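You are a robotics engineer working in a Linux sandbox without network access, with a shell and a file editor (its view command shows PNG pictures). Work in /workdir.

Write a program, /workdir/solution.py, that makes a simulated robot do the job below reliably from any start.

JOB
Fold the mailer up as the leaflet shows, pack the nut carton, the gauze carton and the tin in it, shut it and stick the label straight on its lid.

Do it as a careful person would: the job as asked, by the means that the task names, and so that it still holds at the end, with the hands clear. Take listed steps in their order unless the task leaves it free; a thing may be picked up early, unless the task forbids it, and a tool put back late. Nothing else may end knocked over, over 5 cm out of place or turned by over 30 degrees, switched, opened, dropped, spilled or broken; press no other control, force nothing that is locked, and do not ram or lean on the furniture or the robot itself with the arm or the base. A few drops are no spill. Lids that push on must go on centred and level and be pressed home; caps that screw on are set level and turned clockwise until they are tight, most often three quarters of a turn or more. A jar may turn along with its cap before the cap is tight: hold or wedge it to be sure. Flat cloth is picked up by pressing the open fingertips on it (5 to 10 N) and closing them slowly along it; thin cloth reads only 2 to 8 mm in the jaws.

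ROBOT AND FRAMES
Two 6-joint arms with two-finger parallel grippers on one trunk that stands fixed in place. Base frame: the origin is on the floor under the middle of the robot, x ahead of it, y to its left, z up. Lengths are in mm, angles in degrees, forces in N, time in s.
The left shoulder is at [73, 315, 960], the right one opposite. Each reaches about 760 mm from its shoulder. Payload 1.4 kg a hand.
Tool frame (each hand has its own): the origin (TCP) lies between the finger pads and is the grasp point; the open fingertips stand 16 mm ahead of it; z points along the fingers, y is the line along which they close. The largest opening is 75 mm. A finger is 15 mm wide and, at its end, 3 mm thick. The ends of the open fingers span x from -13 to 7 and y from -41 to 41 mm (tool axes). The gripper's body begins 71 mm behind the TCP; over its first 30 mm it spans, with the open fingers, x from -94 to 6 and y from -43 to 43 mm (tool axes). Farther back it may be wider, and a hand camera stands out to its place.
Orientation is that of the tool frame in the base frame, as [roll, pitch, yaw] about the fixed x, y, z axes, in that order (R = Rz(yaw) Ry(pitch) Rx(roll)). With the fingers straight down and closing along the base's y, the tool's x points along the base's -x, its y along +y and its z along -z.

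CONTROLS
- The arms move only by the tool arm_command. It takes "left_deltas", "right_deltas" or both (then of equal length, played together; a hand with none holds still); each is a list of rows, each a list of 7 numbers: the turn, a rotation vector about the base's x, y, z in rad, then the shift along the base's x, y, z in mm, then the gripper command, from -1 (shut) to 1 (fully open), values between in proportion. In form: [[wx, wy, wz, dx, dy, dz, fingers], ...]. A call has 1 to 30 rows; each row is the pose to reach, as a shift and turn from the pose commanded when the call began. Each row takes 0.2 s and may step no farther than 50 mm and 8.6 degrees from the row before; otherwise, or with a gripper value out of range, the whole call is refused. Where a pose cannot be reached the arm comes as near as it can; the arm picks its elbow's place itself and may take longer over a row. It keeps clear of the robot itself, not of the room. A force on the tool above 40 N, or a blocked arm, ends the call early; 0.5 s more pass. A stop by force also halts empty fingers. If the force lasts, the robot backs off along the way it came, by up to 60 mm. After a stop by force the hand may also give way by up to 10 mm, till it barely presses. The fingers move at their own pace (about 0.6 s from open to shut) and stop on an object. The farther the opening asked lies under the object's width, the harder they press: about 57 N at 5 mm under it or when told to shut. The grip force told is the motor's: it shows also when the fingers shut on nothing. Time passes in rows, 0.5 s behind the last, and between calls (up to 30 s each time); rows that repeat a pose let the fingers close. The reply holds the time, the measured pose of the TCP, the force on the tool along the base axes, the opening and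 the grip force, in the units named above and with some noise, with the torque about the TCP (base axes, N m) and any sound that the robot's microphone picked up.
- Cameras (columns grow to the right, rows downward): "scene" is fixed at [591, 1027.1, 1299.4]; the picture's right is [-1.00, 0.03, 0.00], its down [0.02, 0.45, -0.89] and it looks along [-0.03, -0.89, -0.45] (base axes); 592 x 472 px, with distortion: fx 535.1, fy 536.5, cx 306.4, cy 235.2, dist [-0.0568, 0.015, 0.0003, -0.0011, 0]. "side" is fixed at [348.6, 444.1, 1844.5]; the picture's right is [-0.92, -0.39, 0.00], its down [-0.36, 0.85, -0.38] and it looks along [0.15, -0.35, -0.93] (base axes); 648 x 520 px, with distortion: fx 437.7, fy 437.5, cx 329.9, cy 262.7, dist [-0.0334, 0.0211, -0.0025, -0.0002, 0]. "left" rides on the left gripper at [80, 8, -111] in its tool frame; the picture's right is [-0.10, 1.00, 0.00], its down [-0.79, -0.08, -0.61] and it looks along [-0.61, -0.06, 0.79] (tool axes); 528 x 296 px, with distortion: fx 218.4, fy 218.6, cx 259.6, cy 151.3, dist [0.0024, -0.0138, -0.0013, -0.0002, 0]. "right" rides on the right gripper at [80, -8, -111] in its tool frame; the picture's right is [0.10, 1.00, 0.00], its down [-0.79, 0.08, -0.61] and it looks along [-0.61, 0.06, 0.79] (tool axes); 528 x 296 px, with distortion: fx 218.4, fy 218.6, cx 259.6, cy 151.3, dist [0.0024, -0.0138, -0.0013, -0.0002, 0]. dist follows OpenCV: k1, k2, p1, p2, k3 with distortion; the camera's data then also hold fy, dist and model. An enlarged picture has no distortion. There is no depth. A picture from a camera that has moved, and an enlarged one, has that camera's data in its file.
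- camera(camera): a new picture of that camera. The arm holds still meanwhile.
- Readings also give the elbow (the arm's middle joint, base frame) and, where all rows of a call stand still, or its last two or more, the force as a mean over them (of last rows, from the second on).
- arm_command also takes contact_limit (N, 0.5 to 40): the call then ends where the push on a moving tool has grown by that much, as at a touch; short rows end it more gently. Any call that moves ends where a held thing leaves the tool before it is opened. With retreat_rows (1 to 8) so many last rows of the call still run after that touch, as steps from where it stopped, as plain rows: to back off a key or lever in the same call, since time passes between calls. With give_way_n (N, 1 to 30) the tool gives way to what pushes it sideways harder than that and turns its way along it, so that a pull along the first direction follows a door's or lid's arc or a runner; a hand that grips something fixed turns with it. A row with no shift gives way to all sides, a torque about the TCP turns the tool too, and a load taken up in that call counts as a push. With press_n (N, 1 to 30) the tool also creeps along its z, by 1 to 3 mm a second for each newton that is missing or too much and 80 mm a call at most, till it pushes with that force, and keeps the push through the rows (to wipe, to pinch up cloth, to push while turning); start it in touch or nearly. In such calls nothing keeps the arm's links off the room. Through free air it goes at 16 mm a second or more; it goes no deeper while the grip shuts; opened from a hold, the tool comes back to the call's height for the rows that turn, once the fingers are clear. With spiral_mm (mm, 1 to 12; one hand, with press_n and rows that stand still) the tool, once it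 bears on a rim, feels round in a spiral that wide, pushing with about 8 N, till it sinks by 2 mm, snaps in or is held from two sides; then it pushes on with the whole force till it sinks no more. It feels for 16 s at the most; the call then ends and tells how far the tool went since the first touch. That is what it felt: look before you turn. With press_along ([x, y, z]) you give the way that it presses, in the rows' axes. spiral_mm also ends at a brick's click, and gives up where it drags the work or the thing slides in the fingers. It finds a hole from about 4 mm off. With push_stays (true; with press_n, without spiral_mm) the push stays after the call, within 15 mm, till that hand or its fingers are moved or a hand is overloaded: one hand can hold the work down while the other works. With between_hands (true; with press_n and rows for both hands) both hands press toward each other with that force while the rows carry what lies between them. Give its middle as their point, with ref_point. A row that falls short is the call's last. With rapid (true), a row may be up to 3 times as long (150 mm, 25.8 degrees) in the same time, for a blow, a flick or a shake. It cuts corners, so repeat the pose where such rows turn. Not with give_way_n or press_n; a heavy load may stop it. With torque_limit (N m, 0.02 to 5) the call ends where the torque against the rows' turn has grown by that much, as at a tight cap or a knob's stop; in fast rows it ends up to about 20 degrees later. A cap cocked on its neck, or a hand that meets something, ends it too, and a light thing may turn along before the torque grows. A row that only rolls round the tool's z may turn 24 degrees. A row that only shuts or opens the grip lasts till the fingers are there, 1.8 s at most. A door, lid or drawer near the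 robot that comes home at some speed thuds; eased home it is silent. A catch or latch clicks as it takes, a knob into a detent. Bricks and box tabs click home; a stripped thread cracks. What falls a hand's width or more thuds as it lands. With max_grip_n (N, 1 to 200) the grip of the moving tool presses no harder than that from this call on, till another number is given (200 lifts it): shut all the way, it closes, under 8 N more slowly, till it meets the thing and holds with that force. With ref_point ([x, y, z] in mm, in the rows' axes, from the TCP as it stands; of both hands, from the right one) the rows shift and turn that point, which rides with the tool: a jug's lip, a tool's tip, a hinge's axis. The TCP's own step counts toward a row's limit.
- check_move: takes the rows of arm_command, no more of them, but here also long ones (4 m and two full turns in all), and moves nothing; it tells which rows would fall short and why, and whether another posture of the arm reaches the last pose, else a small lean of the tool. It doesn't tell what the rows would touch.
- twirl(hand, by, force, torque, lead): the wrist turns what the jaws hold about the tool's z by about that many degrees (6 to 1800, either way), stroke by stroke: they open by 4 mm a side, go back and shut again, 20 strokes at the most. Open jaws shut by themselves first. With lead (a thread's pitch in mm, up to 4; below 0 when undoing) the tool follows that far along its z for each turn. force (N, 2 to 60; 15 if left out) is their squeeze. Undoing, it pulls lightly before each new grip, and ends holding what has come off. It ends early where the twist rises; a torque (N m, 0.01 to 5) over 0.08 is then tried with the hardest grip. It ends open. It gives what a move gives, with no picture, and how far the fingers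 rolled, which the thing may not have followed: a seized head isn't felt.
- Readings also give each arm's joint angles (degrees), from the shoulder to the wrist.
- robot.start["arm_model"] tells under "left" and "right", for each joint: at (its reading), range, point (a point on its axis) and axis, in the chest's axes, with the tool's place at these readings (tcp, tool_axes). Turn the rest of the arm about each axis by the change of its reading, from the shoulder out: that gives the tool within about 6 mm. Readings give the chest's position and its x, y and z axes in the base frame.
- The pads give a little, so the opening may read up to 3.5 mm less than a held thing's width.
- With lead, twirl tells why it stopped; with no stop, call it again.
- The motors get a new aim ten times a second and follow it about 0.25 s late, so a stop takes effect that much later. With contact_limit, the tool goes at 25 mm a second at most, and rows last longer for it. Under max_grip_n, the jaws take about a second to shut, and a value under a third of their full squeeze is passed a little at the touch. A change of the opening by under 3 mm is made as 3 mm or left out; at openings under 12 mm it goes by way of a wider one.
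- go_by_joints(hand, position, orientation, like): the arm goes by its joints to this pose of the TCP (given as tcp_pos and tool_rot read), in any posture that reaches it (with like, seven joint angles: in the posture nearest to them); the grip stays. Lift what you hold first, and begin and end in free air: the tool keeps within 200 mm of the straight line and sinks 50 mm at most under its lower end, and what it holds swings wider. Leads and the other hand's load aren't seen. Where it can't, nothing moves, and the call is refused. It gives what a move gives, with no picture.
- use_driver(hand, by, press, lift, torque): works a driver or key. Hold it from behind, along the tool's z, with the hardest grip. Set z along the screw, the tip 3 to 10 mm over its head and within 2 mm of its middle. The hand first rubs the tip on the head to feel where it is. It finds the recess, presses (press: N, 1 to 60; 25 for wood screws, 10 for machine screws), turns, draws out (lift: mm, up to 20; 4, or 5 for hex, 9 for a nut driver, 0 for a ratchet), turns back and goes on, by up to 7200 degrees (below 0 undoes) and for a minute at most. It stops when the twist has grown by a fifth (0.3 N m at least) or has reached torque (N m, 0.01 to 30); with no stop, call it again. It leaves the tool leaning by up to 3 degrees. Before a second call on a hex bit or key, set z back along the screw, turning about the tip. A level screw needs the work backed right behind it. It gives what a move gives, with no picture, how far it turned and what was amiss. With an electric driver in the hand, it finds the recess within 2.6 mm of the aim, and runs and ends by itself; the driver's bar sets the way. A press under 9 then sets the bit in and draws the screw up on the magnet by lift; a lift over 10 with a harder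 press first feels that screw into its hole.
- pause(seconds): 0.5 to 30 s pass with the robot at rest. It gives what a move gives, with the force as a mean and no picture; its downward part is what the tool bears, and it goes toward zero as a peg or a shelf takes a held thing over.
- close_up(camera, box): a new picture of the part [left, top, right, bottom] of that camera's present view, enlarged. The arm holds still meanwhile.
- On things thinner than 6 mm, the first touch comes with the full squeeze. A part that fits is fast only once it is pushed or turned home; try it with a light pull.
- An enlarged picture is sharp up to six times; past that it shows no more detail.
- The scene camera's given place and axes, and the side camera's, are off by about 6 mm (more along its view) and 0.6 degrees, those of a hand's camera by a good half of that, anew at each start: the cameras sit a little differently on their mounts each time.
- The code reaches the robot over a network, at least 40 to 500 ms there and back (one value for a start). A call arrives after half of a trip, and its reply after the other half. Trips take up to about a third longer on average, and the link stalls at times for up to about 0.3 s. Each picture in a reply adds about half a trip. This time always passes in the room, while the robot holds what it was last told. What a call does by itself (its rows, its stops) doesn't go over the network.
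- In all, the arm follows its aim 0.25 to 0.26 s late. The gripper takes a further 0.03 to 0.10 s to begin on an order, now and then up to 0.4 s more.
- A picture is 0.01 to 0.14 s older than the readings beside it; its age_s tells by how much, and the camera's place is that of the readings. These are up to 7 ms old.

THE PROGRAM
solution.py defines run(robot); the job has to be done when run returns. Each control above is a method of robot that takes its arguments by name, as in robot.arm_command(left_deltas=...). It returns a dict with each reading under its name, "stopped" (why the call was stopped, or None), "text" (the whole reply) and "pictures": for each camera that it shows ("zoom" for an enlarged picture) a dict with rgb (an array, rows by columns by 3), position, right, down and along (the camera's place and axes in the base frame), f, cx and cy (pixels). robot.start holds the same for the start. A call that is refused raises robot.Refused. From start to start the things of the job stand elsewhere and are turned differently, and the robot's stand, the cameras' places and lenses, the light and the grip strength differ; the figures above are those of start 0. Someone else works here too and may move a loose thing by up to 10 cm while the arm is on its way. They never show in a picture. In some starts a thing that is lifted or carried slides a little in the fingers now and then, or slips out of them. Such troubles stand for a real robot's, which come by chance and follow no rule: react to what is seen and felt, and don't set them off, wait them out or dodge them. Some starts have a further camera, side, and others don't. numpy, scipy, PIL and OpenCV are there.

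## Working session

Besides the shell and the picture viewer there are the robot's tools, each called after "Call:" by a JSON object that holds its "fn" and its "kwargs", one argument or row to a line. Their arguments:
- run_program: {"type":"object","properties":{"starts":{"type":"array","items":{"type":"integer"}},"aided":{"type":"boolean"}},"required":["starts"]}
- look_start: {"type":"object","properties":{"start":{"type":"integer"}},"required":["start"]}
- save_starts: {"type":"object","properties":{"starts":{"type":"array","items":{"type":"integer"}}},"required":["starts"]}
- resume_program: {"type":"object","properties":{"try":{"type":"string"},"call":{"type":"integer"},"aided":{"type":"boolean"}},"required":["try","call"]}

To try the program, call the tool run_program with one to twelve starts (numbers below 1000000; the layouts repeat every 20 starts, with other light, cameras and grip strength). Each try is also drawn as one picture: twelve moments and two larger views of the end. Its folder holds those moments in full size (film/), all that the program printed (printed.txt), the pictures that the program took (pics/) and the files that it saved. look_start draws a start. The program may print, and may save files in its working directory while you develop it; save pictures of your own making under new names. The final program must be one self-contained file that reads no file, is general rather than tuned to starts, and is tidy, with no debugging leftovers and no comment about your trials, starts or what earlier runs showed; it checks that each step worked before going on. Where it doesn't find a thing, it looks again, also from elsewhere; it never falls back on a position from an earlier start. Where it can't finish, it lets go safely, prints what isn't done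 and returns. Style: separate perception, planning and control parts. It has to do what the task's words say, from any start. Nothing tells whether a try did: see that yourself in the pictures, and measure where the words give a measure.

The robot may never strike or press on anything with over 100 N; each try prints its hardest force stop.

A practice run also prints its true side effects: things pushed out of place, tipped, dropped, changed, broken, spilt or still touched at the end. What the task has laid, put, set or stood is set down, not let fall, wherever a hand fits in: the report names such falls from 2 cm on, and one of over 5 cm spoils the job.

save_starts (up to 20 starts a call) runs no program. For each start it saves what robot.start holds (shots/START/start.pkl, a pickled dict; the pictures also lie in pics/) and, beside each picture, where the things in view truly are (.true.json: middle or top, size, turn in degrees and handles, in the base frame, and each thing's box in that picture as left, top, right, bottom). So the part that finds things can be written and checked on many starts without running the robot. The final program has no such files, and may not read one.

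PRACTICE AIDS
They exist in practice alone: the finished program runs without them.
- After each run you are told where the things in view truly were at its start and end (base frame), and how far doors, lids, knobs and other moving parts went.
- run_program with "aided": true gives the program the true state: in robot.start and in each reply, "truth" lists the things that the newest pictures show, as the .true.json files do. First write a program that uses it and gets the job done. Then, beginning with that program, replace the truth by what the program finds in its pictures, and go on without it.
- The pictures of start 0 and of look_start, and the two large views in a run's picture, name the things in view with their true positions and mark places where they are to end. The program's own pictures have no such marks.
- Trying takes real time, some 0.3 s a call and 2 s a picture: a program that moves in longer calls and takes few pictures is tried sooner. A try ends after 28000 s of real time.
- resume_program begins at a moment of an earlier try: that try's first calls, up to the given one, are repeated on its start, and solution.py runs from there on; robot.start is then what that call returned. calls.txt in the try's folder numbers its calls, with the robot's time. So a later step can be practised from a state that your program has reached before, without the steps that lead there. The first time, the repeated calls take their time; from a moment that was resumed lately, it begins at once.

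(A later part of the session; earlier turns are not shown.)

```bash
cd /workdir && cat src/job.py
```

```text
ITEM_GRIP = 8.0
PARKED = (0, 8, 100, 45, 90, 0)
SURVEY = [(-22, 0, 85, 85, 90, 0), (8, -20, 110, 85, 90, 0), (28, 0, 85, 80, 90, 0), (52, 0, 85, 80, 90, 0)]
HOVERS = [(-60, 0, 130, .1, 0, 0, 75), (-30, 0, 60, .2, 0, 0, 0), (-60, 60, 110, .4, -.4, -60, 75),
          (-60, -60, 110, .4, .4, 60, 75), (30, 0, 90, .7, 0, 0, 0), (-100, 0, 50, 0, -.3, 70, 75), (0, 30, 60, .4, .3, -70, 75)]
FRONT_EDGE = ('tilt', 'back'), 'front', (-40, -123.9), (.08, 1)
HOLDS = {'edge': [(0, 5, 85), (.3, 25, 85), (.6, 45, 85)], 'front': [(0, 40, 24), (.3, 60, 24), (.6, 78, 24)],
         'back': [(0, 150, 0), (.3, 195, 0)]}
SIDE_WALL = {'outer': 89.7, 'top': 82, 'inner': 97.5, 'front_ear': 89.5, 'back_ear': 89.5}
FLAP_STATES = ((0, 0), (0, 20), (-3, 40), (-5, 60), (-7, 75), (-9, 91), (5, 77), (20, 62), (36, 47), (20, 47))
DRAWN_OUT = {44: 0, 49: 0, 54: 0, 59: 5, 64: 10, 73: 20, 86: 40}


class Hands:
    """The single strokes of the two hands, and the looks between them."""

    def __init__(self, rig):
        self.rig, self.world = rig, rig.world
        self.planner, self.holding = Planner(self.world, rig.laden), {}
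        self.former, self.doubted, self.found = self.world.folds, {}, {}
        self.set_down, self.label_grip = set(), None

    def other_arm(self, hand):
        other = OTHER[hand]
        return self.planner.arm_cloud(other, self.rig.tool(other), self.rig.gap[other], self.rig.push[other])

    def travel(self, hand, goal):
        rig = self.rig
        rig.regain(hand)
        for _ in range(2):
            way = self.planner.route(hand, rig.goal[hand], goal.pose, max(goal.gap, rig.opening(hand)), self.other_arm(hand))
            gaps = np.interp(range(len(way)), (len(way) - 4, len(way) - 1), (max(goal.gap, rig.gap[hand]), goal.gap))
            rig.move({hand: [Goal(link_frames(hand, q)[6], gap) for q, gap in zip(way, gaps)]}, speed=45, turn=8)
            if not rig.regain(hand):
                return

    def park(self, hand):
        """Take a hand that holds nothing out of the other one's way."""
        pose = link_frames(hand, PARKED)[6]
        if hand not in self.holding and apart(self.rig.goal[hand], pose)[0] > 20:
            self.travel(hand, Goal(pose, 0))

    def views(self, swing=0):
        """Pictures of the mailer from the fixed cameras and from the hands that are free."""
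        rig, frames = self.rig, self.world.panels()
        points = np.vstack([apply(frames[name], PANEL_POINTS[name][::5]) for name in PANELS])
        middle = (points.min(0) + points.max(0)) / 2
        around = (points[:, None] + block(-35, 35, -35, 35, 0, 35)).reshape(-1, 3)
        free = [hand for hand in HANDS if hand not in self.holding]
        for hand in sorted(free, key=lambda h: rig.goal[h][2, 3]):
            stroke = viewing(hand, middle, (swing - 55) * SIDE[hand], 46, 470)
            self.travel(hand, self.planner.choose(hand, *stroke, self.other_arm(hand))[1][0])
        return [rig.picture(camera, around) for camera in self.world.palettes if camera in free or camera not in HANDS]

    def look(self):
        """Fit the mailer's model to new pictures; if it fits poorly, to more of them from elsewhere."""
        world, views = self.world, []
        before = world.x, world.cov
        for swing in 0, 40:
            world.x, world.cov = (values.copy() for values in before)
            views += self.views(swing)
            fit = self.see(views)
            if fit > GOOD_FIT:
                break
        if fit < GOOD_FIT / 2:
            raise Failed('the mailer cannot be made out')
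        self.former = world.folds

    def peer(self, hand, spot, dip, distance, reach):
        """An enlarged picture of what lies round a spot, from the hand's camera."""
        bearing = np.degrees(np.arctan2(*(spot - BASE[hand])[1::-1]))
        self.travel(hand, self.plan(hand, viewing(hand, spot, bearing, dip, distance, range(-120, 121, 40)))[0])
        return self.rig.picture(hand, spot + block(-reach, reach, -reach, reach, 0, 20))

    def doubt(self, name, pose):
        """A thing does not show in its pose: call the stroke off, unless a closer look has already found it there."""
        if apart(self.doubted.get(name, np.eye(4)), pose)[0] > 4:
            self.doubted[name] = pose
            raise Moved(f'the {name} has been moved')

    def confirm(self, hand):
        """See from where the hand is that the mailer is still in its place."""
        score, samples = likeness(self.world, [self.rig.picture(hand)], slack=4).sum(1)
        self.trace(f'near {score / max(samples, 1):.2f}/{samples:.0f}', hand)
        if score < 0.3 * samples - 3:
            self.doubt('mailer', self.world.ground)

    def approach(self, hand, goal):
        self.travel(hand, goal)
        if set(self.holding.values()) <= {'down'}:
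            self.confirm(hand)

    def see(self, views):
        return track_mailer(self.world, views, self.former)

    def drag(self, places, table_edge):
        rig = self.rig
        paths = {hand: self.planner.choose(hand, *dragging(self.world, hand, places, table_edge))[1] for hand in HANDS}
        self.park('right')
        for hand in HANDS:
            self.approach(hand, paths[hand][0])
        rig.move({hand: path[1:4] for hand, path in paths.items()}, speed=5)
        rig.move({hand: path[4:-1] for hand, path in paths.items()}, speed=10)
        rig.move({hand: [Goal(rig.tool(hand)), path[-1]] for hand, path in paths.items()}, speed=10)
        self.world.may_have_slid(10, 5, places[-1])

    def pair(self, hand, options, path, spots, force):
        """Plan a stroke, and a hold for the other hand that keeps clear of it."""
        other, planner = OTHER[hand], self.planner
        away = self.world.ground[:3, 0] * SIDE[other] - UP
        spot = apply(self.world.ground, (*spots[0][1:], CARD))
        kept_free, plans = planner.arm_cloud(other, placed(aim(away, -UP), spot), 0), []
        for extent in (40, 90, 1000):
            try:
                cost, work = planner.choose(hand, options, path, kept_free[np.linalg.norm(kept_free - spot, axis=1) < extent])
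                held = [g for g in work if not g.alone]
                more, hold = planner.choose(other, *holding(self.world, other, spots, force, [g.folds for g in held[::2]]),
                                            planner.swept(hand, held))
            except Failed:
                continue
            plans.append((cost + more, work, hold[:4]))
            if more < 1.5:
                break
        if not plans:
            raise Failed('no room for both hands')
        return min(plans, key=lambda plan: plan[0])[1:]

    def hold(self, hand, hold):
        self.park(OTHER[hand])
        self.approach(hand, hold[0])
        self.rig.move({hand: hold[1:2]}, speed=8)
        self.rig.settle(hand)
        self.rig.move({hand: hold[2:]}, speed=5)
        self.holding[hand] = 'down'

    def let_go(self, hand, hold):
        self.rig.move({hand: [hold[-1].pose] + hold[-2::-1]}, speed=10)
        del self.holding[hand]

    def pry(self, hand, force, angle):
        """Lift the blank's front edge while the other hand holds the back wall, so that the back crease yields."""
        rig, other = self.rig, OTHER[hand]
        work, hold = self.pair(hand, *prying(self.world, *FRONT_EDGE, force, angle), HOLDS['edge'], 20)
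        self.hold(other, hold)
        self.approach(hand, work[0])
        for _ in range(4):
            rig.move({hand: work[1:2]}, speed=10)
            rig.move({hand: work[2:4]}, speed=2)
            rig.move({hand: work[4:]}, speed=3)
            rig.wait(8)
            self.trace('pry', hand)
            if not rig.met_nothing(hand):
                rig.move({hand: [work[5], Goal(frame(p=-2.5 * work[5].push) @ work[5].pose), work[0]]}, speed=8)
                break
            rig.move({hand: [Goal(frame(p=30 * UP) @ rig.goal[hand]), work[0]]}, speed=12)
        self.let_go(other, hold)
        self.world.expect('back', 8, 6)
        self.world.expect('tilt', 4, 6)

    def take(self, hand, angle=62):
        """Grip the front wall by its raised edge, which bends the back crease; set the base down and bend the front one."""
        rig, other = self.rig, OTHER[hand]
        states = [dict(tilt=a, back=max(a, 30), front=angle - a) for a in np.linspace(angle, 0, 4)[1:]]
        states += [dict(tilt=0, back=30, front=a) for a in (85, 108, 85, 64)]
        work, hold = self.pair(hand, *taking(self.world, *FRONT_EDGE, 5, angle, states), HOLDS['edge'], 20)
        self.hold(other, hold)
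        self.approach(hand, work[0])
        rig.move({hand: work[1:2]}, speed=10)
        rig.move({hand: work[2:10] + [Goal(work[10].pose, CARD), work[10]]}, speed=4, dwell=3, max_grip_n=40)
        rig.wait(6)
        for crease in FRONT_EDGE[0]:
            self.world.expect(crease, angle)
        self.check_grip(hand, CARD, 'front wall')
        self.let_go(other, hold)
        self.park(other)
        rig.move({hand: [Goal(g.pose, 0, -3 * UP) for g in work[11:-2]]}, speed=5)
        rig.wait(10)
        self.trace('front', hand)
        rig.move({hand: work[-2:]}, speed=5)
        self.release(hand)
        for name, value in ('tilt', 25), ('back', 25), ('front', 56):
            self.world.expect(name, value)

    def crease(self, hand, work, name):
        """Play a stroke that overfolds a crease, with a rest at its peak."""
        rig = self.rig
        top = max(range(len(work)), key=lambda i: work[i].folds.get(name, -90))
        self.approach(hand, work[0])
        for i in range(1, top + 1, 4):
            rig.move({hand: work[i:min(i + 4, top + 1)]}, speed=6)
            self.trace(name, hand)
        rig.wait(10)
        self.trace('peak', hand)
        rig.move({hand: work[top + 1:]}, speed=8)
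        self.world.expect(name, 0.59 * work[top].folds[name], 10)

    def sweep(self, hand, wall, angle, squeeze):
        work, hold = self.pair(hand, *sweeping(self.world, wall, angle, squeeze), HOLDS[wall], 20)
        self.hold(OTHER[hand], hold)
        self.world.expect('tilt', 0)
        self.crease(hand, work, wall)
        self.let_go(OTHER[hand], hold)
        self.world.expect('tilt', self.world.folds['back'] * (self.world.folds['back'] < 45), 4)
        for tag in ACROSS:
            self.world.expect(wall + '_ear' + tag, -5)

    def plan(self, hand, stroke):
        self.park(OTHER[hand])
        return self.planner.choose(hand, *stroke, self.other_arm(hand))[1]

    def grasp(self, hand, wall, states):
        rig, work = self.rig, self.plan(hand, grasping(self.world, hand, wall, states))
        self.approach(hand, work[0])
        rig.move({hand: work[1:2]}, speed=8)
        self.confirm(hand)
        rig.settle(hand)
        rig.move({hand: [Goal(work[1].pose, 0)]}, dwell=6, max_grip_n=40)
        self.check_grip(hand, CARD, wall + ' wall')
        rig.move({hand: [Goal(work[1].pose, 0, -8 * UP), Goal(work[2].pose, 0, -8 * UP)]}, speed=4, turn=3)
        for name, angle in states[0].items():
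            self.world.expect(name, angle, 3)
        self.world.may_have_slid(3, 2)
        self.holding[hand] = wall

    def release(self, hand, back=70):
        """Stop pushing, open the fingers if they grip, and draw back."""
        rig, opening = self.rig, self.rig.opening(hand)
        rig.move({hand: [rig.tool(hand)]})
        if 0.8 < opening < 20 and all(rig.grip(hand, 36) < 31 for _ in range(2)):
            raise Failed(f'the {hand} hand does not open')
        if self.holding.get(hand) in GRIPS:
            self.world.expect(self.holding[hand], None, 4)
        self.holding.pop(hand, None)
        for pose in rig.goal[hand] @ frame(p=-back * UP), frame(p=back * UP) @ rig.goal[hand]:
            if self.planner.reaches(hand, pose):
                return rig.move({hand: [pose]}, speed=10)

    def check_grip(self, hand, width, what):
        self.trace(f'grip {self.rig.opening(hand)}', hand)
        if not max(1, width - 5) < self.rig.opening(hand) < width + 3:
            raise Failed(f'the {what} is not in the fingers')

    def shift(self, hand, place):
        """Carry the gripped mailer to this place."""
        rig, start = self.rig, self.world.ground
        poses = [blend(start, place, s) @ inverse(start) @ rig.goal[hand] for s in np.linspace(0, 1, 5)]
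        rig.move({hand: [frame(p=6 * UP) @ P for P in poses]}, speed=10)
        self.trace('carried', hand)
        rig.move({hand: [poses[-1], Goal(poses[-1], 0, -8 * UP)]}, speed=10)
        self.trace('set', hand)
        self.world.may_have_slid(4, 2, place)

    def turn(self, hand, name, angle):
        self.crease(hand, self.plan(hand, turning(self.world, name, angle)), name)

    def raise_flap(self, hand, tag):
        """The other hand, which grips the mailer, rolls it aside, and brings it down again once a finger is under the flap."""
        rig, other, work = self.rig, OTHER[hand], self.plan(hand, raising(self.world, tag))
        held = carrying(self.world, rig.goal[other], 'base', [{}] + [{'roll': g.folds['roll']} for g in work])[1:]
        rig.move({other: [rig.goal[other], held[0]]}, speed=5, turn=3)
        self.trace('lifted', other)
        self.travel(hand, work[0])
        rig.move({hand: work[1:3]}, speed=5)
        self.trace('under', hand)
        for i in range(3, len(work) - 4):
            rig.move({hand: [work[i]], other: [Goal(held[i], 0, -np.interp(i, (3, 6, 8), (3, 12, 6)) * UP)]}, speed=4, turn=2)
            self.trace('lower', hand)
        rig.wait(6)
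        rig.move({hand: work[-4:]}, speed=8)
        self.world.expect('outer' + tag, 48)
        self.release(other)

    def roll(self, hand, tag):
        """Roll a side wall, pinch it while rising, so that its tabs glide over the base, and press them home."""
        rig, world, work = self.rig, self.world, self.plan(hand, rolling(self.world, tag))
        deep, seated = work[-3].pose, work[-2].pose
        self.travel(hand, work[0])
        rig.sounds.clear()
        rig.move({hand: work[1:-2]}, speed=5)
        self.trace('roll', hand)
        rig.move({hand: [Goal(deep, 28), Goal(frame(p=6 * UP) @ deep, 14, 3 * UP)]}, speed=1.3, dwell=2, max_grip_n=200)
        for gap in 9.2, 9.9, 10.6:
            rig.grip(hand, 14)
            self.trace(f'wide {rig.opening(hand)} {rig.reply[hand + "_finger_force"]}', hand)
            rig.grip(hand, gap)
            self.trace(f'pinch {rig.opening(hand)} {rig.reply[hand + "_finger_force"]}', hand)
            if rig.opening(hand) > 9.05:
                break
        for force in 8, 16, 22, 28:
            rig.move({hand: [Goal(frame(p=-force / 2 * UP) @ seated, 9, -force / 2 * UP)]}, speed=3, dwell=2)
            self.trace(f'palm {len(rig.sounds)} {rig.opening(hand)} {rig.reply[hand + "_finger_force"]}', hand)
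            if rig.sounds.count('click') > 1 or np.linalg.norm(rig.force(hand)) > 32:
                break
        for name, angle in SIDE_WALL.items():
            if rig.sounds.count('click') > 1:
                world.lock(name + tag, angle, 0.5)
< truncated lines 299-427 >
...inverse(slide) @ self.label_grip
                return

    def lay(self, hand):
        """Lay the label on the lid; the other hand holds it down while the fingers draw out."""
        rig, other = self.rig, OTHER[hand]
        self.approach(hand, self.plan(hand, laying(self.world, self.label_grip))[0])
        self.check_label(hand)
        rig.move({hand: self.plan(hand, laying(self.world, self.label_grip))}, speed=4)
        self.rig.laden.remove(hand)
        try:
            hold = self.plan(other, pressing(self.world, other, *(LABEL_SPOT + (0, 13, -1)), 0, 6, 25))
            self.hold(other, hold)
        finally:
            rig.grip(hand, 8)
        rig.move({hand: [rig.goal[hand] @ frame(p=-45 * UP)]}, speed=2)
        del self.holding[hand]
        self.let_go(other, hold)


class Job(Hands):
    """The steps of the job, each checked and, if need be, repeated."""

    def __init__(self, rig):
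        super().__init__(rig)
        self.table_edge, self.board, self.home = None, None, None

    def until(self, done, what, *attempts, ready=None):
        """Make attempts, with a look after each, until the step is done. One that is called off because the mailer
        has been moved is made anew."""
        todo, moves, reason = list(attempts), 0, ''
        while not done():
            if not todo:
                raise Failed(what + reason)
            attempt = todo.pop(0)
            try:
                if ready:
                    ready()
                attempt()
            except Failed as failure:
                self.trace(f'FAILED {failure}', 'left')
                reason, moves = f' ({failure})', moves + isinstance(failure, Moved)
                if isinstance(failure, Moved) and moves < 3:
                    todo.insert(0, attempt)
                for hand in sorted(HANDS, key=lambda h: h in self.holding):
                    with suppress(Failed):
                        self.release(hand, 50)
            self.world.may_have_slid(3, 2)
            self.look()

    def past(self, name, angle):
        return lambda: self.world.folds[name] >= angle

    def survey(self):
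        rig, world, views = self.rig, self.world, []
        for pair in zip(SURVEY, SURVEY[::-1]):
            rig.move({hand: [Goal(link_frames(hand, s)[6], 0) for s in np.linspace(joints_for(hand, rig.goal[hand]), q, 5)]
                      for hand, q in zip(HANDS, pair)}, speed=45, turn=8, dwell=3)
            views += [rig.picture(hand) for hand in HANDS]
        views += [rig.picture(camera) for camera in rig.cameras if camera not in HANDS]
        if not survey_blank(world, views):
            raise Failed('the flat mailer is not to be seen')
        self.map_table(views)
        middle = np.clip(world.ground[:3, 3], (390, -60, 0), (440, 60, TABLE))
        tips = []
        for hand in HANDS:
            rig.goal[hand] = rig.tool(hand)
        for hand, hover in product(HANDS, HOVERS):
            with suppress(Failed):
                self.travel(hand, self.plan(hand, hovering(hand, middle, *hover))[0])
                if hover[2] == 60:
                    gap = hover[-1] / 2 + 15
                    tips.append(rig.picture(hand, apply(rig.tool(hand), [(6, -gap, -5), (6, gap, 45)])))
                    world.observe_fingertips(tips[-1])
                views.append(rig.picture(hand))
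                world.observe(views[-1:])
        world.observe(views, 4, afresh=True)
        for view in tips:
            world.observe_fingertips(view)
        self.map_table(views[:2 * len(SURVEY)])
        return views, tips

    def map_table(self, views):
        views = [self.world.adopt(view) for view in views if view.camera in HANDS]
        colours = mosaic(views, TABLE)
        self.table_edge, leaflet = find_table_edge(colours, self.world.ground), find_leaflet(colours)
        if leaflet is not None:
            self.planner.avoid('leaflet', leaflet)
        for name in *ITEMS, 'label':
            if not self.spot(name, views):
                self.search(name)
        gauze, tin, nut = (self.found[name][:3, 3] for name in ITEMS)
        across = np.degrees(np.arctan2(*(tin - nut)[1::-1])) + 90
        self.board = flat_frame(*gauze[:2], across)
        self.planner.avoid('board', apply(self.board, LADEN_BOARD))

    def spot(self, name, views, share=1.0, place=(480, 0), reach=570):
        """Note where these views show a thing. Returns whether they do."""
        plane = flat_frame(*place, -90)
        on_board = self.board is None or all(np.abs(apply(inverse(self.board), plane[:3, 3]))[:2] < (60, 120))
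        plane[2, 3] = LABEL_LEVEL if name == 'label' else TABLE + max(BOARD * on_board, CARD * within_walls(self.world, plane))
        pose = find_thing(views, name, plane, reach, share)
        if pose is not None:
            self.found[name] = pose
            if name == 'label':
                self.planner.avoid('feeder', apply(pose, FEEDER))
        return pose is not None

    def search(self, name):
        """Look for a thing all over the table, until it shows beyond doubt; else take the best match."""
        views = []
        for hand, joints in product(HANDS, SURVEY):
            with suppress(Failed):
                self.park(OTHER[hand])
                self.travel(hand, Goal(link_frames(hand, np.add(joints, (-12, 0, 0, 0, 0, 0)))[6], 0))
                views.append(self.rig.picture(hand))
                if self.spot(name, views[-1:], 2):
                    return
        if not views or not self.spot(name, views):
            raise Failed(f'the {name} is not to be seen')

    def locate(self, hand, name):
        """A thing's pose, from a close look."""
        for dip in (62, 72, 54) * 2:
            last = self.found[name][:3, 3]
            if not self.spot(name, [self.peer(hand, last, dip, 250, 100)], 1, last[:2], 130):
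                if dip == 72:
                    self.search(name)
            elif np.linalg.norm(self.found[name][:2, 3] - last[:2]) < 30:
                return self.found[name]
        raise Failed(f'the {name} cannot be made out')

    def shows(self, name, spot, within, share=1.0):
        """Whether a thing shows this near a spot of the mailer; as light may glare, from two sides."""
        plane = self.world.ground @ frame(p=spot[2] * UP)
        for hand, dip in ('left', 68), ('right', 78):
            pose = find_thing([self.peer(hand, plane[:3, 3], dip, 340 - spot[2], 110)], name, plane, 90, share)
            self.trace(f'shows {name} {pose is not None and (apply(inverse(plane), pose[:3, 3])[:2], round(yaw_of(inverse(plane) @ pose)))}', hand)
            if pose is not None and all(np.abs(apply(inverse(plane), pose[:3, 3]) - spot)[:2] < within):
                return True
        return False

    def near(self, place, mm, degrees):
        return lambda: all(np.less(apart(self.world.ground, flat_frame(*place)), (mm, degrees)))

    def drag_home(self):
        way = self.planner.way_home(self.home, self.table_edge)
        parts = int(np.ceil((len(way) - 1) / 7))
        self.drag(way[:1 + int(np.ceil((len(way) - 1) / parts))], self.table_edge)

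    def carry(self, hand, place, *later):
        """Grip the front wall, so that the mailer can go through the later states, and carry it to this place."""
        upright, near = dict(tilt=0, front=88), self.near(place, 16, 7)()
        there = upright if near else dict(upright, place=tuple(place))
        self.grasp(hand, 'front', [upright, there] + [{**there, **state} for state in later])
        if not near:
            self.shift(hand, flat_frame(*place))

    def free_hands(self):
        if self.holding:
            for hand in list(self.holding):
                self.release(hand)
            self.look()

    def bring(self, place, mm=16, degrees=7):
        """Bring the mailer back to this place if it has strayed from it."""
        def move(which):
            if self.world.folds['front'] < 40:
                return self.drag_home()
            hand = sorted(HANDS, key=lambda h: -SIDE[h] * (self.world.ground[1, 3] + place[1] + 60))[which]
            self.carry(hand, place)
            self.release(hand)
        self.until(self.near(place, mm, degrees), 'the mailer does not come into reach', *(partial(move, i) for i in (0, 0, 1, 0)))

    def centre_blank(self):
        self.home = self.planner.home()
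        self.until(self.near(self.home, 40, 20), 'the flat mailer does not come into reach', *[self.drag_home] * 12)
        with suppress(Failed):
            self.bring(self.home, 8, 3)
        if not self.near(self.home, 8, 3)():
            self.home = self.world.x[[0, 1, 5]]

    def raise_long_walls(self):
        until = partial(self.until, ready=partial(self.bring, self.home, 20, 9))
        until(self.past('back', 3.5), 'the front edge does not lift', *(partial(self.pry, 'left', force, 33) for force in (8, 9, 10)))
        until(self.past('front', 25), 'the front wall is not caught', *[partial(self.take, 'left')] * 4)
        until(self.past('front', 82), 'the front wall does not stay up',
              *(partial(self.sweep, 'left', 'front', *how) for how in ((150, 4), (156, 6), (162, 8))))
        until(self.past('back', 68), 'the back wall does not stay up',
              *(partial(self.sweep, 'left', 'back', angle, 0) for angle in (148, 150, 146)))

    def fold_in(self, hand, name, angle, ready):
        self.until(self.past(name, 80 if 'wing' in name else 72), f'the {name} does not stay folded',
                   *(partial(self.turn, hand, name, angle + more) for more in (0, 4, 8, 8)), ready=ready)

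    def keep_wall(self, hand, wall, place, *later):
        """See to it that this hand grips a wall, with the mailer near this place."""
        def gripped():
            return self.holding.get(hand) == wall and self.rig.opening(hand) > 1

        def attempt(first):
            self.free_hands()
            if wall == 'back' or not first:
                self.bring(place, 30, 10)
            if wall == 'front':
                self.carry(hand, place, *later)
            else:
                self.grasp(hand, wall, [dict(tilt=0, back=89)])
        self.until(gripped, f'the {wall} wall is not gripped', *(partial(attempt, first) for first in (True, False, False)))

    def build_side(self, hand, tag, place):
        """The back wall is held while its ear is folded, unless the other side already braces it."""
        front = partial(self.keep_wall, OTHER[hand], 'front', place, dict(roll=-14 * ACROSS[tag]))
        back = partial(self.keep_wall, OTHER[hand], 'back', place)
        self.fold_in(hand, 'back_ear' + tag, 153, front if self.world.locked else back)
        self.fold_in(hand, 'front_ear' + tag, 151, front)
        self.until(self.past('outer' + tag, 30), 'the side flap does not rise', *[partial(self.raise_flap, hand, tag)] * 4, ready=front)
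        self.until(lambda: 'outer' + tag in self.world.locked, 'the side wall does not click home',
                   *[partial(self.roll, hand, tag)] * 4, ready=back)

    def build_left_side(self):
        self.build_side('left', 'L', self.home)
        self.world.lock('tilt', 0, 0.5)
        self.free_hands()

    def build_right_side(self):
        y = np.clip(self.planner.solids['feeder'][:, 1].max() + 335, self.home[1], self.home[1] + 120)
        self.build_side('right', 'R', (HOME[0], y, -92))
        for wall in 'front', 'back':
            self.world.lock(wall, 89, 2)
        self.free_hands()

    def pack_item(self, name):
        """An item that falls from the fingers or misses its berth is taken up again, also from inside the mailer."""
        def attempt(hand):
            pose = self.locate(hand, name)
            self.bring(self.planner.packing_place(hand, name, pose))
            self.pack(hand, name, pose)

        try:
            self.until(lambda: name in self.set_down and self.shows(name, (*BERTHS[name], CARD), 7, 0.4), f'the {name} is not packed',
                       *(partial(attempt, hand) for hand in ('left', 'left', 'left', 'right', 'left')))
        except Failed:
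            if not self.shows(name, (0, 0, CARD), (66, 48)):
                raise

    def pack_items(self):
        for name in ITEMS:
            self.pack_item(name)

    def fold_wings(self):
        for hand, name in ('right', 'wingR'), ('left', 'wingL'):
            self.fold_in(hand, name, 150, partial(self.keep_wall, OTHER[hand], 'front', BOX_PLACE))
        self.free_hands()

    def steady_box(self):
        if 'right' not in self.holding:
            if self.world.folds['lid'] < 20:
                self.bring(BOX_PLACE)
            lids = [dict(lid=a) for a in (0, 45, 88)]
            self.hold('right', self.plan('right', pressing(self.world, 'right', 81, 20, 74, 0, 11, 35, lids))[:3])

    def shut_lid(self):
        until = partial(self.until, ready=self.steady_box)
        until(self.past('tuck', 38), 'the tuck flap does not stay folded', *[partial(self.crease_flap, 'left')] * 3)
        until(self.past('lid', 35), 'the lid does not stay bent', *[partial(self.bend_lid, 'left')] * 3)
        for tag in ACROSS:
            self.world.lock('wing' + tag, 90, 1)
        until(self.past('lid', 64), 'the tuck flap does not go in', *[partial(self.tuck_in, 'left')] * 4)
        self.world.lock('tuck', 90, 1)
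        with suppress(Failed):
            self.until(self.past('lid', 89), '', *(partial(self.press_lid, 'right', force) for force in (6, 9)))
        self.until(self.past('lid', 81), 'the lid does not stay shut', *[partial(self.press_lid, 'right', 13)] * 2)

    def stick_label(self):
        def attempt():
            if 'right' not in self.rig.laden:
                self.peel('right', self.locate('right', 'label'))
            self.lay('right')

        def labelled():
            return self.label_grip is not None and not self.rig.laden and self.shows('peeled label', LABEL_SPOT, 40)

        def smooth():
            while spots:
                self.press('left', LABEL_SPOT + (0, spots[-1], -1), 36, 8)
                spots.pop()

        spots = [4, 32, -24]
        self.until(labelled, 'the label is not on the lid', *[attempt] * 4)
        self.until(lambda: not spots and labelled(), 'the label does not stick', smooth, smooth, smooth)

    STEPS = (survey, centre_blank, raise_long_walls, build_left_side, build_right_side, pack_items, fold_wings, shut_lid,
             stick_label)

    def work(self):
        for number, step in enumerate(self.STEPS):
            try:
                step(self)
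            except (Failed, self.rig.robot.Refused) as failure:
                print(f'Stopped: {failure}. Not done:', ', '.join(s.__name__.replace('_', ' ') for s in self.STEPS[number:]))
                for hand in HANDS:
                    with suppress(Failed, self.rig.robot.Refused):
                        self.release(hand)
                return


def run(robot):
    Job(Rig(robot, World())).work()
```

```bash
cd /workdir && sed -n 296,430p src/job.py
```

```text
        for name, angle in SIDE_WALL.items():
            if rig.sounds.count('click') > 1:
                world.lock(name + tag, angle, 0.5)
            else:
                world.expect(name + tag, angle, 8)
        rig.move({hand: [seated]})
        self.release(hand, 100)

    def press(self, hand, spot, gap, force):
        work = self.plan(hand, pressing(self.world, hand, *spot, gap, force, 0))
        self.hold(hand, work)
        self.trace('pressing', hand)
        self.let_go(hand, work)

    def pack(self, hand, name, pose):
        """Carry an item from this pose into the mailer; if that fails, back again."""
        rig, width = self.rig, ITEMS[name][0]
        work = self.plan(hand, packing(self.world, name, pose))
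        self.travel(hand, work[0])
        seen = find_thing([rig.picture(hand)], name, pose, 30, 0.5)
        self.trace(f'seen {seen is not None and apply(inverse(pose), seen[:3, 3])}', hand)
        if seen is None or apart(seen, pose)[0] > 10:
            self.doubt(name, pose)
        self.descend(hand, work[1:3])
        self.set_down.discard(name)
        rig.grip(hand, 0, ITEM_GRIP)
        rig.laden.add(hand)
        try:
            self.check_grip(hand, width, name)
            rig.move({hand: [work[3].pose]}, speed=12)
            self.approach(hand, Goal(work[4].pose, 0))
            self.check_grip(hand, width, name)
            self.descend(hand, work[5:7])
            rig.move({hand: [goal.pose for goal in work[7:]]}, speed=4)
            self.check_grip(hand, width, name)
        except Failed:
            with suppress(Failed):
                if rig.grip(hand, 0, ITEM_GRIP) > width - 5 and apart(rig.goal[hand], work[2].pose)[0] > 5:
                    self.travel(hand, Goal(work[3].pose, 0))
                    self.descend(hand, work[1:3])
            rig.grip(hand, work[2].gap)
            raise
        finally:
            rig.laden.remove(hand)
            self.found[name] = flat_frame(*rig.tip(hand)[:2], 0)
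        rig.grip(hand, work[-1].gap)
        self.set_down.add(name)
        rig.move({hand: [frame(p=24 * UP) @ work[-1].pose, work[4].pose]}, speed=8)

    def descend(self, hand, goals):
        rig = self.rig
        rig.move({hand: [goals[0].pose]}, speed=10)
        rig.settle(hand)
        rig.move({hand: [goals[1].pose]}, speed=4)
        if rig.tip(hand)[2] > apply(goals[1].pose, TIP)[2] + 8:
            raise Failed('something is in the way')

    def crease_flap(self, hand):
        """Fold the tuck flap in the grip while the lid stands, and start the lid's crease with it."""
        rig = self.rig
        work = self.plan(hand, grasping(self.world, hand, 'tuck', [dict(lid=a, tuck=t) for a, t in FLAP_STATES]))
        self.approach(hand, work[0])
        rig.move({hand: work[1:2]}, speed=8)
        rig.settle(hand)
        rig.grip(hand, 0, 40)
        self.check_grip(hand, CARD, 'tuck flap')
        rig.move({hand: work[2:8]}, speed=5, turn=4)
        rig.wait(10)
        rig.move({hand: work[8:]}, speed=5, turn=4)
        self.release(hand)
        self.world.expect('tuck', 51, 6)
        self.world.expect('lid', 13, 6)

    def bend_lid(self, hand):
        now = self.world.folds['lid']
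        angles = [now, *(a for a in (28, 40, 55, 70) if a > now + 5), 80, 64, 50]
        self.crease(hand, self.plan(hand, closing(self.world, hand, (15, 216), angles, 1.5)), 'lid')

    def tuck_in(self, hand):
        """One hand leads the tuck flap behind the front wall, and draws out as the other hand presses the lid down."""
        rig, world, other = self.rig, self.world, OTHER[hand]
        work = self.plan(hand, tucking(world, hand))
        self.approach(hand, work[0])
        rig.move({hand: work[1:]}, speed=5)
        rig.wait(10)
        self.trace('dipped', hand)
        world.expect('lid', 44)
        world.expect('tuck', 120)
        self.holding = {hand: 'flap'}
        rig.move({other: [rig.tool(other), frame(p=(0, 15 * SIDE[other], 25)) @ rig.tool(other)]}, speed=8)
        press = self.plan(other, closing(world, other, (55 * SIDE[hand], 190), list(DRAWN_OUT), 2.5))
        self.travel(other, press[0])
        out = [Goal(work[-1].pose @ frame(p=-back * UP), 0, work[-1].push * max(0, 1 - back / 20)) for back in DRAWN_OUT.values()]
        for goals in zip(out[:1] + out, press[1:]):
            rig.move({hand: goals[:1], other: goals[1:]}, speed=3)
            self.trace('down', other)
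        rig.move({hand: [out[-1].pose @ frame(p=-20 * UP)], other: press[-2:]}, speed=8)
        self.holding.clear()
        world.expect('lid', 84)
        world.expect('tuck', 94)

    def press_lid(self, hand, force):
        work = self.plan(hand, closing(self.world, hand, (0, 212), (min(self.world.folds['lid'], 82), 86, 90), force))
        self.approach(hand, work[0])
        self.rig.move({hand: work[1:-2]}, speed=4)
        self.rig.wait(10)
        self.rig.move({hand: work[-2:]}, speed=6)
        self.world.expect('lid', 90)
        self.world.expect('tuck', 89)

    def peel(self, hand, label):
        rig, work = self.rig, self.plan(hand, peeling(self.world, label))
        self.travel(hand, work[0])
        rig.settle(hand)
        rig.move({hand: work[1:2]}, speed=4)
        rig.settle(hand)
        rig.grip(hand, 0, 40)
        self.rig.laden.add(hand)
        self.label_grip = flush_grip(label, work[1].pose)
        rig.move({hand: work[2:3]}, speed=4)

    def check_label(self, hand):
        """See with the other hand's camera whether the label has slid in the fingers."""
        expected = self.rig.tool(hand) @ inverse(self.label_grip) @ about(vec(0, -LABEL_HOLD, 0), (-1, 0, 0), LABEL_DROOP)
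        self.holding[hand] = 'label'
        for dip in 82, 65:
            seen = find_thing([self.peer(OTHER[hand], expected[:3, 3], dip, 260, 80)], 'peeled label', expected, 30)
            if seen is not None:
                slide = inverse(expected) @ seen
                self.trace(f'label {slide[:2, 3]} {yaw_of(slide):.1f}', hand)
                if any(np.greater(apart(seen, expected), (10, 3))):
                    self.label_grip = inverse(slide) @ self.label_grip
                return

    def lay(self, hand):
```

```bash
cd /workdir && cat src/ctl.py; cat mk.sh; cat lg.sh; cat /tmp/full.py; cat /tmp/sub.py
```

```text
DEAD_UP, DEAD_DOWN = vec(.33, 1.28, .72, .75, .72, .55), vec(.33, 1.4, 1.1, .75, .72, .55)


def read_pose(reply, hand):
    return frame(Rotation.from_euler('xyz', reply[hand + '_tool_rot'], degrees=True).as_matrix(), reply[hand + '_tcp_pos'])


def row_between(start, end, gap):
    return np.r_[rotvec_of(end[:3, :3] @ start[:3, :3].T), end[:3, 3] - start[:3, 3], np.clip(gap / 37.5 - 1, -1, 1)].tolist()


def lead(heading):
    """How far a joint's aim has to run ahead of it to overcome its friction."""
    return heading * np.where(heading > 0, DEAD_UP, DEAD_DOWN)


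class Rig:
    """Drives the soft arms to true poses, and takes pictures."""

    def __init__(self, robot, world):
        self.robot, self.world, self.reply = robot, world, robot.start
        self.aimed = {h: read_pose(self.reply, h) for h in HANDS}
        self.heading = {h: np.zeros(6) for h in HANDS}
        self.gap = {h: min(75.0, self.reply[h + '_finger_gap']) for h in HANDS}
        self.push = {h: np.zeros(3) for h in HANDS}
        self.sounds, self.adrift, self.laden = [], set(), set()
        for hand in HANDS:
            MOUNTS[hand] = inverse(self.aimed[hand]) @ View(robot.start['pictures'][hand]).given
        self.cameras = {name: View(p, name, self.postures()) for name, p in robot.start['pictures'].items()}
        self.goal = {h: self.tool(h) for h in HANDS}

    def joints(self, hand):
        q = joints_for(hand, read_pose(self.reply, hand))
        coarse = np.delete(np.array(self.reply[hand + '_joint angles'], float), 2)
        return coarse if q is None or np.abs(q - coarse).max() > 0.5 else (q + coarse) / 2

    def posture(self, hand):
        return Posture(hand, self.joints(hand), self.heading[hand], max(0.0, self.reply[hand + '_finger_gap']))

    def postures(self):
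        return {h: self.posture(h) for h in HANDS}

    def tool(self, hand):
        return self.world.tool(self.posture(hand))

    def tip(self, hand):
        return apply(self.tool(hand), TIP)

    def force(self, hand):
        return np.array(self.reply.get(hand + '_mean force', self.reply[hand + '_ft_force']), float)

    def met_nothing(self, hand):
        """Whether the pushing fingertips have run ahead of their goal as they do in free air."""
        push = self.push[hand]
        return (self.tip(hand) - apply(self.goal[hand], TIP)) @ push > 2.2 * push @ push

    def opening(self, hand):
        return self.reply[hand + '_finger_gap']

    def _joints_to_read(self, hand, pose, heading, error):
        """The joint readings at which the tool truly has this pose; error is the last known read-to-true step."""
        for _ in range(2):
            read = pose @ inverse(error)
            q = joints_for(hand, read)
            if q is None:
                raise Failed(f'the {hand} arm cannot reach {np.round(pose[:3, 3])}')
            error = inverse(read) @ self.world.tool(Posture(hand, q, heading, 0))
        exact = joints_for(hand, pose @ inverse(error))
        return q if exact is None else exact, error

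    def _aims(self, hand, goals):
        """Poses to command for these goals, ahead of them by the joints' friction and the push; with the headings."""
        last, heading, out = self.joints(hand), self.heading[hand].copy(), []
        error = inverse(link_frames(hand, last)[-1]) @ self.tool(hand)
        play = self.world.x[self.world.at[hand]][18:24]
        for goal in goals:
            q, error = self._joints_to_read(hand, goal.pose, heading, error)
            turned = np.where(np.abs(q - last) > 0.12, np.sign(q - last), heading)
            q += (turned - heading) * play
            last = np.where((q - last) * turned > 0, q, last)
            heading = turned
            aim = np.clip(q + lead(heading) + strain(hand, q, goal.push), LIMITS[:, 0] + .7, LIMITS[:, 1] - .7)
            out.append((link_frames(hand, aim)[-1], goal.gap, heading))
        return out

    def _resample(self, paths, speed, turn):
        """Cut the hands' paths, which have equally many goals, into rows of at most this length and turn."""
        rows = {h: [] for h in paths}
        last = {h: Goal(self.goal[h], self.gap[h], self.push[h]) for h in paths}
        for i in range(max(map(len, paths.values()))):
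            ends = {h: p[min(i, len(p) - 1)] for h, p in paths.items()}
            ends = {h: g if isinstance(g, Goal) else Goal(g) for h, g in ends.items()}
            parts = 1 + int(max(max(*np.divide(apart(last[h].pose, ends[h].pose), (speed, turn)),
                                    np.linalg.norm(ends[h].push - last[h].push) / 2) for h in paths))
            for h, b in ends.items():
                a = last[h]
                gap = a.gap if b.gap is None else b.gap
                rows[h] += [Goal(blend(a.pose, b.pose, s), a.gap + s * (gap - a.gap), a.push + s * (b.push - a.push))
                            for s in np.arange(1, parts + 1) / parts]
                last[h] = rows[h][-1]
        return rows

    def _send(self, aims, **options):
        """Play rows of (pose, opening, heading). A call also ends where card gives in the fingers or a single row is
        out of reach; the rows then go on."""
        mishaps = 0
        while any(aims.values()):
            steps = {h: [] for h in aims}
            for row in zip(*aims.values()):
                before = [steps[h][-1][0] if steps[h] else self.aimed[h] for h in aims]
                parts = 1 + int(max(max(np.divide(apart(A, end[0]), (48, 8.3))) for A, end in zip(before, row)))
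                for h, A, (B, *rest) in zip(aims, before, row):
                    steps[h] += [(blend(A, B, (k + 1) / parts), *rest) for k in range(parts)]
            rows = {h + '_deltas': [row_between(self.aimed[h], P, gap) for P, gap, _ in steps[h][:30]] for h in aims}
            self.reply = self.robot.arm_command(**rows, **options)
            self.after_call()
            text, stopped = self.reply['text'], self.reply['stopped']
            short = {h for h in steps if h + ' hand out of reach' in text}
            ended = re.search(r'row (\d+)', text) if stopped or short else None
            done = int(ended[1]) if ended else 30
            aims = {h: todo[done:] or todo[-1:] * bool(stopped) for h, todo in steps.items()}
            for h, todo in steps.items():
                self.aimed[h], self.gap[h], self.heading[h] = todo[:max(1, done - (h in short))][-1]
            self.adrift |= short
            if stopped:
                for h in HANDS:
                    aims.setdefault(h, [(self.aimed[h], self.gap[h], self.heading[h])] * max(map(len, aims.values())))
                    self.aimed[h] = read_pose(self.reply, h)
            mishaps += 1 if 'left the tool' in text and not self.laden else 9 * bool(stopped) + 2 * len(short)
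            if mishaps > 8:
                for h in HANDS if stopped else short:
                    self.goal[h], self.push[h] = self.tool(h), np.zeros(3)
                    self.adrift.add(h)
                raise Failed(stopped or 'a pose is out of reach')

    def after_call(self):
        for line in self.reply['text'].splitlines():
            if line.startswith('heard:'):
                self.sounds += [sound.strip() for sound in line[6:].split(',')]

    def move(self, paths, speed=25.0, turn=6.0, dwell=1, **options):
        """Lead one hand or both through goals (or bare poses). Speed and turn are per row."""
        rows = self._resample(paths, speed, turn)
        aims = {h: self._aims(h, r) for h, r in rows.items()}
        for h, r in rows.items():
            self.goal[h], self.push[h] = r[-1].pose, r[-1].push
        self._send({h: a + a[-1:] * dwell for h, a in aims.items()}, **options)

    def grip(self, hand, gap, force=200):
        """Move only the fingers. Returns the opening at which they end."""
        self._send({hand: [(self.aimed[hand], gap, self.heading[hand])] * (8 if gap == 0 else 3)}, max_grip_n=force)
        return self.opening(hand)

    def regain(self, hand):
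        """After a call that ended early the commanded pose is unsure: in free air, command it anew. Returns whether
        that was needed."""
        aim = joints_for(hand, self.aimed[hand])
        if hand not in self.adrift and aim is not None and np.abs(aim - self.joints(hand)).max() < 2.5:
            return False
        pose = read_pose(self.reply, hand)
        try:
            self.reply = self.robot.go_by_joints(
                hand=hand, position=pose[:3, 3].tolist(),
                orientation=Rotation.from_matrix(pose[:3, :3]).as_euler('xyz', degrees=True).tolist())
        except self.robot.Refused:
            return False
        self.aimed[hand], self.goal[hand] = pose, self.tool(hand)
        self.adrift.discard(hand)
        return True

    def wait(self, seconds):
        self.reply = self.robot.pause(seconds=seconds)
        self.after_call()

    def settle(self, hand, within=1.0, tries=4):
        """In free air, nudge the joints until the fingertip is this near its goal. Returns how near it is."""
        for attempt in range(tries + 1):
            miss = np.linalg.norm(self.tip(hand) - apply(self.goal[hand], TIP))
            if miss <= within or attempt == tries:
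                return miss
            now, heading = self.joints(hand), self.heading[hand]
            frames = link_frames(hand, now)
            q, _ = self._joints_to_read(hand, self.goal[hand], heading, inverse(frames[6]) @ self.tool(hand))
            levers = np.radians(joint_levers(hand, frames, apply(frames[6], TIP))).T
            wanted, best = apply(self.goal[hand], TIP) - self.tip(hand), None
            for flips in np.ndindex(2, 1, 2, 2, 2, 1):
                way = np.where(flips, -1, 1) * np.where(heading == 0, 1, heading)
                A = np.vstack([levers, np.eye(6) * 0.6]) * way
                size, cost = nnls(A, np.r_[wanted, 0.6 * (q - now)])
                cost += 0.35 * sum(flips)
                if best is None or cost < best[0]:
                    best = cost, way, size * way
            _, way, change = best
            play = self.world.x[self.world.at[hand]][18:24]
            aim = np.where(way == heading, joints_for(hand, self.aimed[hand]), now + lead(way) + 2 * play * way) + change
            aim = np.clip(aim, LIMITS[:, 0] + .7, LIMITS[:, 1] - .7)
            self._send({hand: [(link_frames(hand, aim)[-1], self.gap[hand], way)] * 2})

    def picture(self, camera, around=None):
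        """A new view; with points to keep in it, an enlarged one."""
        if around is None:
            picture = self.robot.camera(camera=camera)['pictures'][camera]
        else:
            whole = self.cameras[camera]
            whole.postures = self.postures()
            pixels = whole.project(around, self.world.camera_pose(whole))
            low = np.clip(pixels.min(0) - 4, 0, whole.size - 40)
            high = np.clip(pixels.max(0) + 4, low + 40, whole.size)
            picture = self.robot.close_up(camera=camera, box=[int(v) for v in (*low, *high)])['pictures']['zoom']
        return self.world.adopt(View(picture, camera, self.postures()))
#!/bin/bash
# usage: mk.sh [run_dir checkpoint] < experiment   -> solution.py ; prints the call number to resume from
cd /workdir
cat src/geo.py src/model.py src/world.py $(ls src/see.py src/plan.py 2>/dev/null) src/ctl.py $(ls src/job.py 2>/dev/null) src/dev.py > lib.py
cp lib.py solution.py
if [ -n "$1" ]; then python3 - "$1" "$2" <<'PY'
import sys,glob,zlib,base64
d=glob.glob(f'runs/{sys.argv[1]}*')[0]
f=sorted(glob.glob(f'{d}/ck_{sys.argv[2]}_*.pkl'))[0];t=float(f.split('_')[-1][:-4])
L=[l.split() for l in open(d+'/calls.txt') if 'pause' in l]
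print('resume',d.split('/')[1],'call',min(L,key=lambda l:abs(float(l[1])-t))[:2],t)
open('solution.py','a').write(f"\nCK='{base64.b64encode(zlib.compress(open(f,'rb').read())).decode()}'\n")
PY
fi
cat >> solution.py
#!/bin/bash
# lg.sh run_start [from-pattern] [to-pattern]
sed -n "/${2:-.}/,/${3:-ZZZZ}/p" /workdir/runs/$1*/log.txt | grep -v 'why\|gap \|near\|^front\|^back\|^wing\|^lower\|^lid' | sed -E 's/ ERR (t|i|fe|be)[LR]=[0-9]+\/(8[0-9]|9[0-9])//g' | cut -c1-170
@guarded
def run(robot): fresh(robot).go()
def sub(f,a,b):
    f='/workdir/src/'+f+'.py';s=open(f).read();assert s.count(a)==1,(f,a[:40],s.count(a));open(f,'w').write(s.replace(a,b))
def put(f,name,text):
    """replace the def/class `name` (top level or method) by text; append if absent"""
    import re
    f='/workdir/src/'+f+'.py';s=open(f).read();m=re.search(r'^( *)(def|class) '+name+r'\b',s,re.M);text=text.strip('\n')
    if not m: s=s.rstrip('\n')+('\n\n' if text.startswith(' ') else '\n\n\n')+text+'\n'
    else:
        e=re.compile(r'\n+(?= {0,%d}\S)'%len(m.group(1))).search(s,m.end());end=e.start() if e else len(s.rstrip('\n'))
        s=s[:m.start()]+text+s[end:] if text else s[:m.start()].rstrip('\n')+s[end:]
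    open(f,'w').write(s)
```

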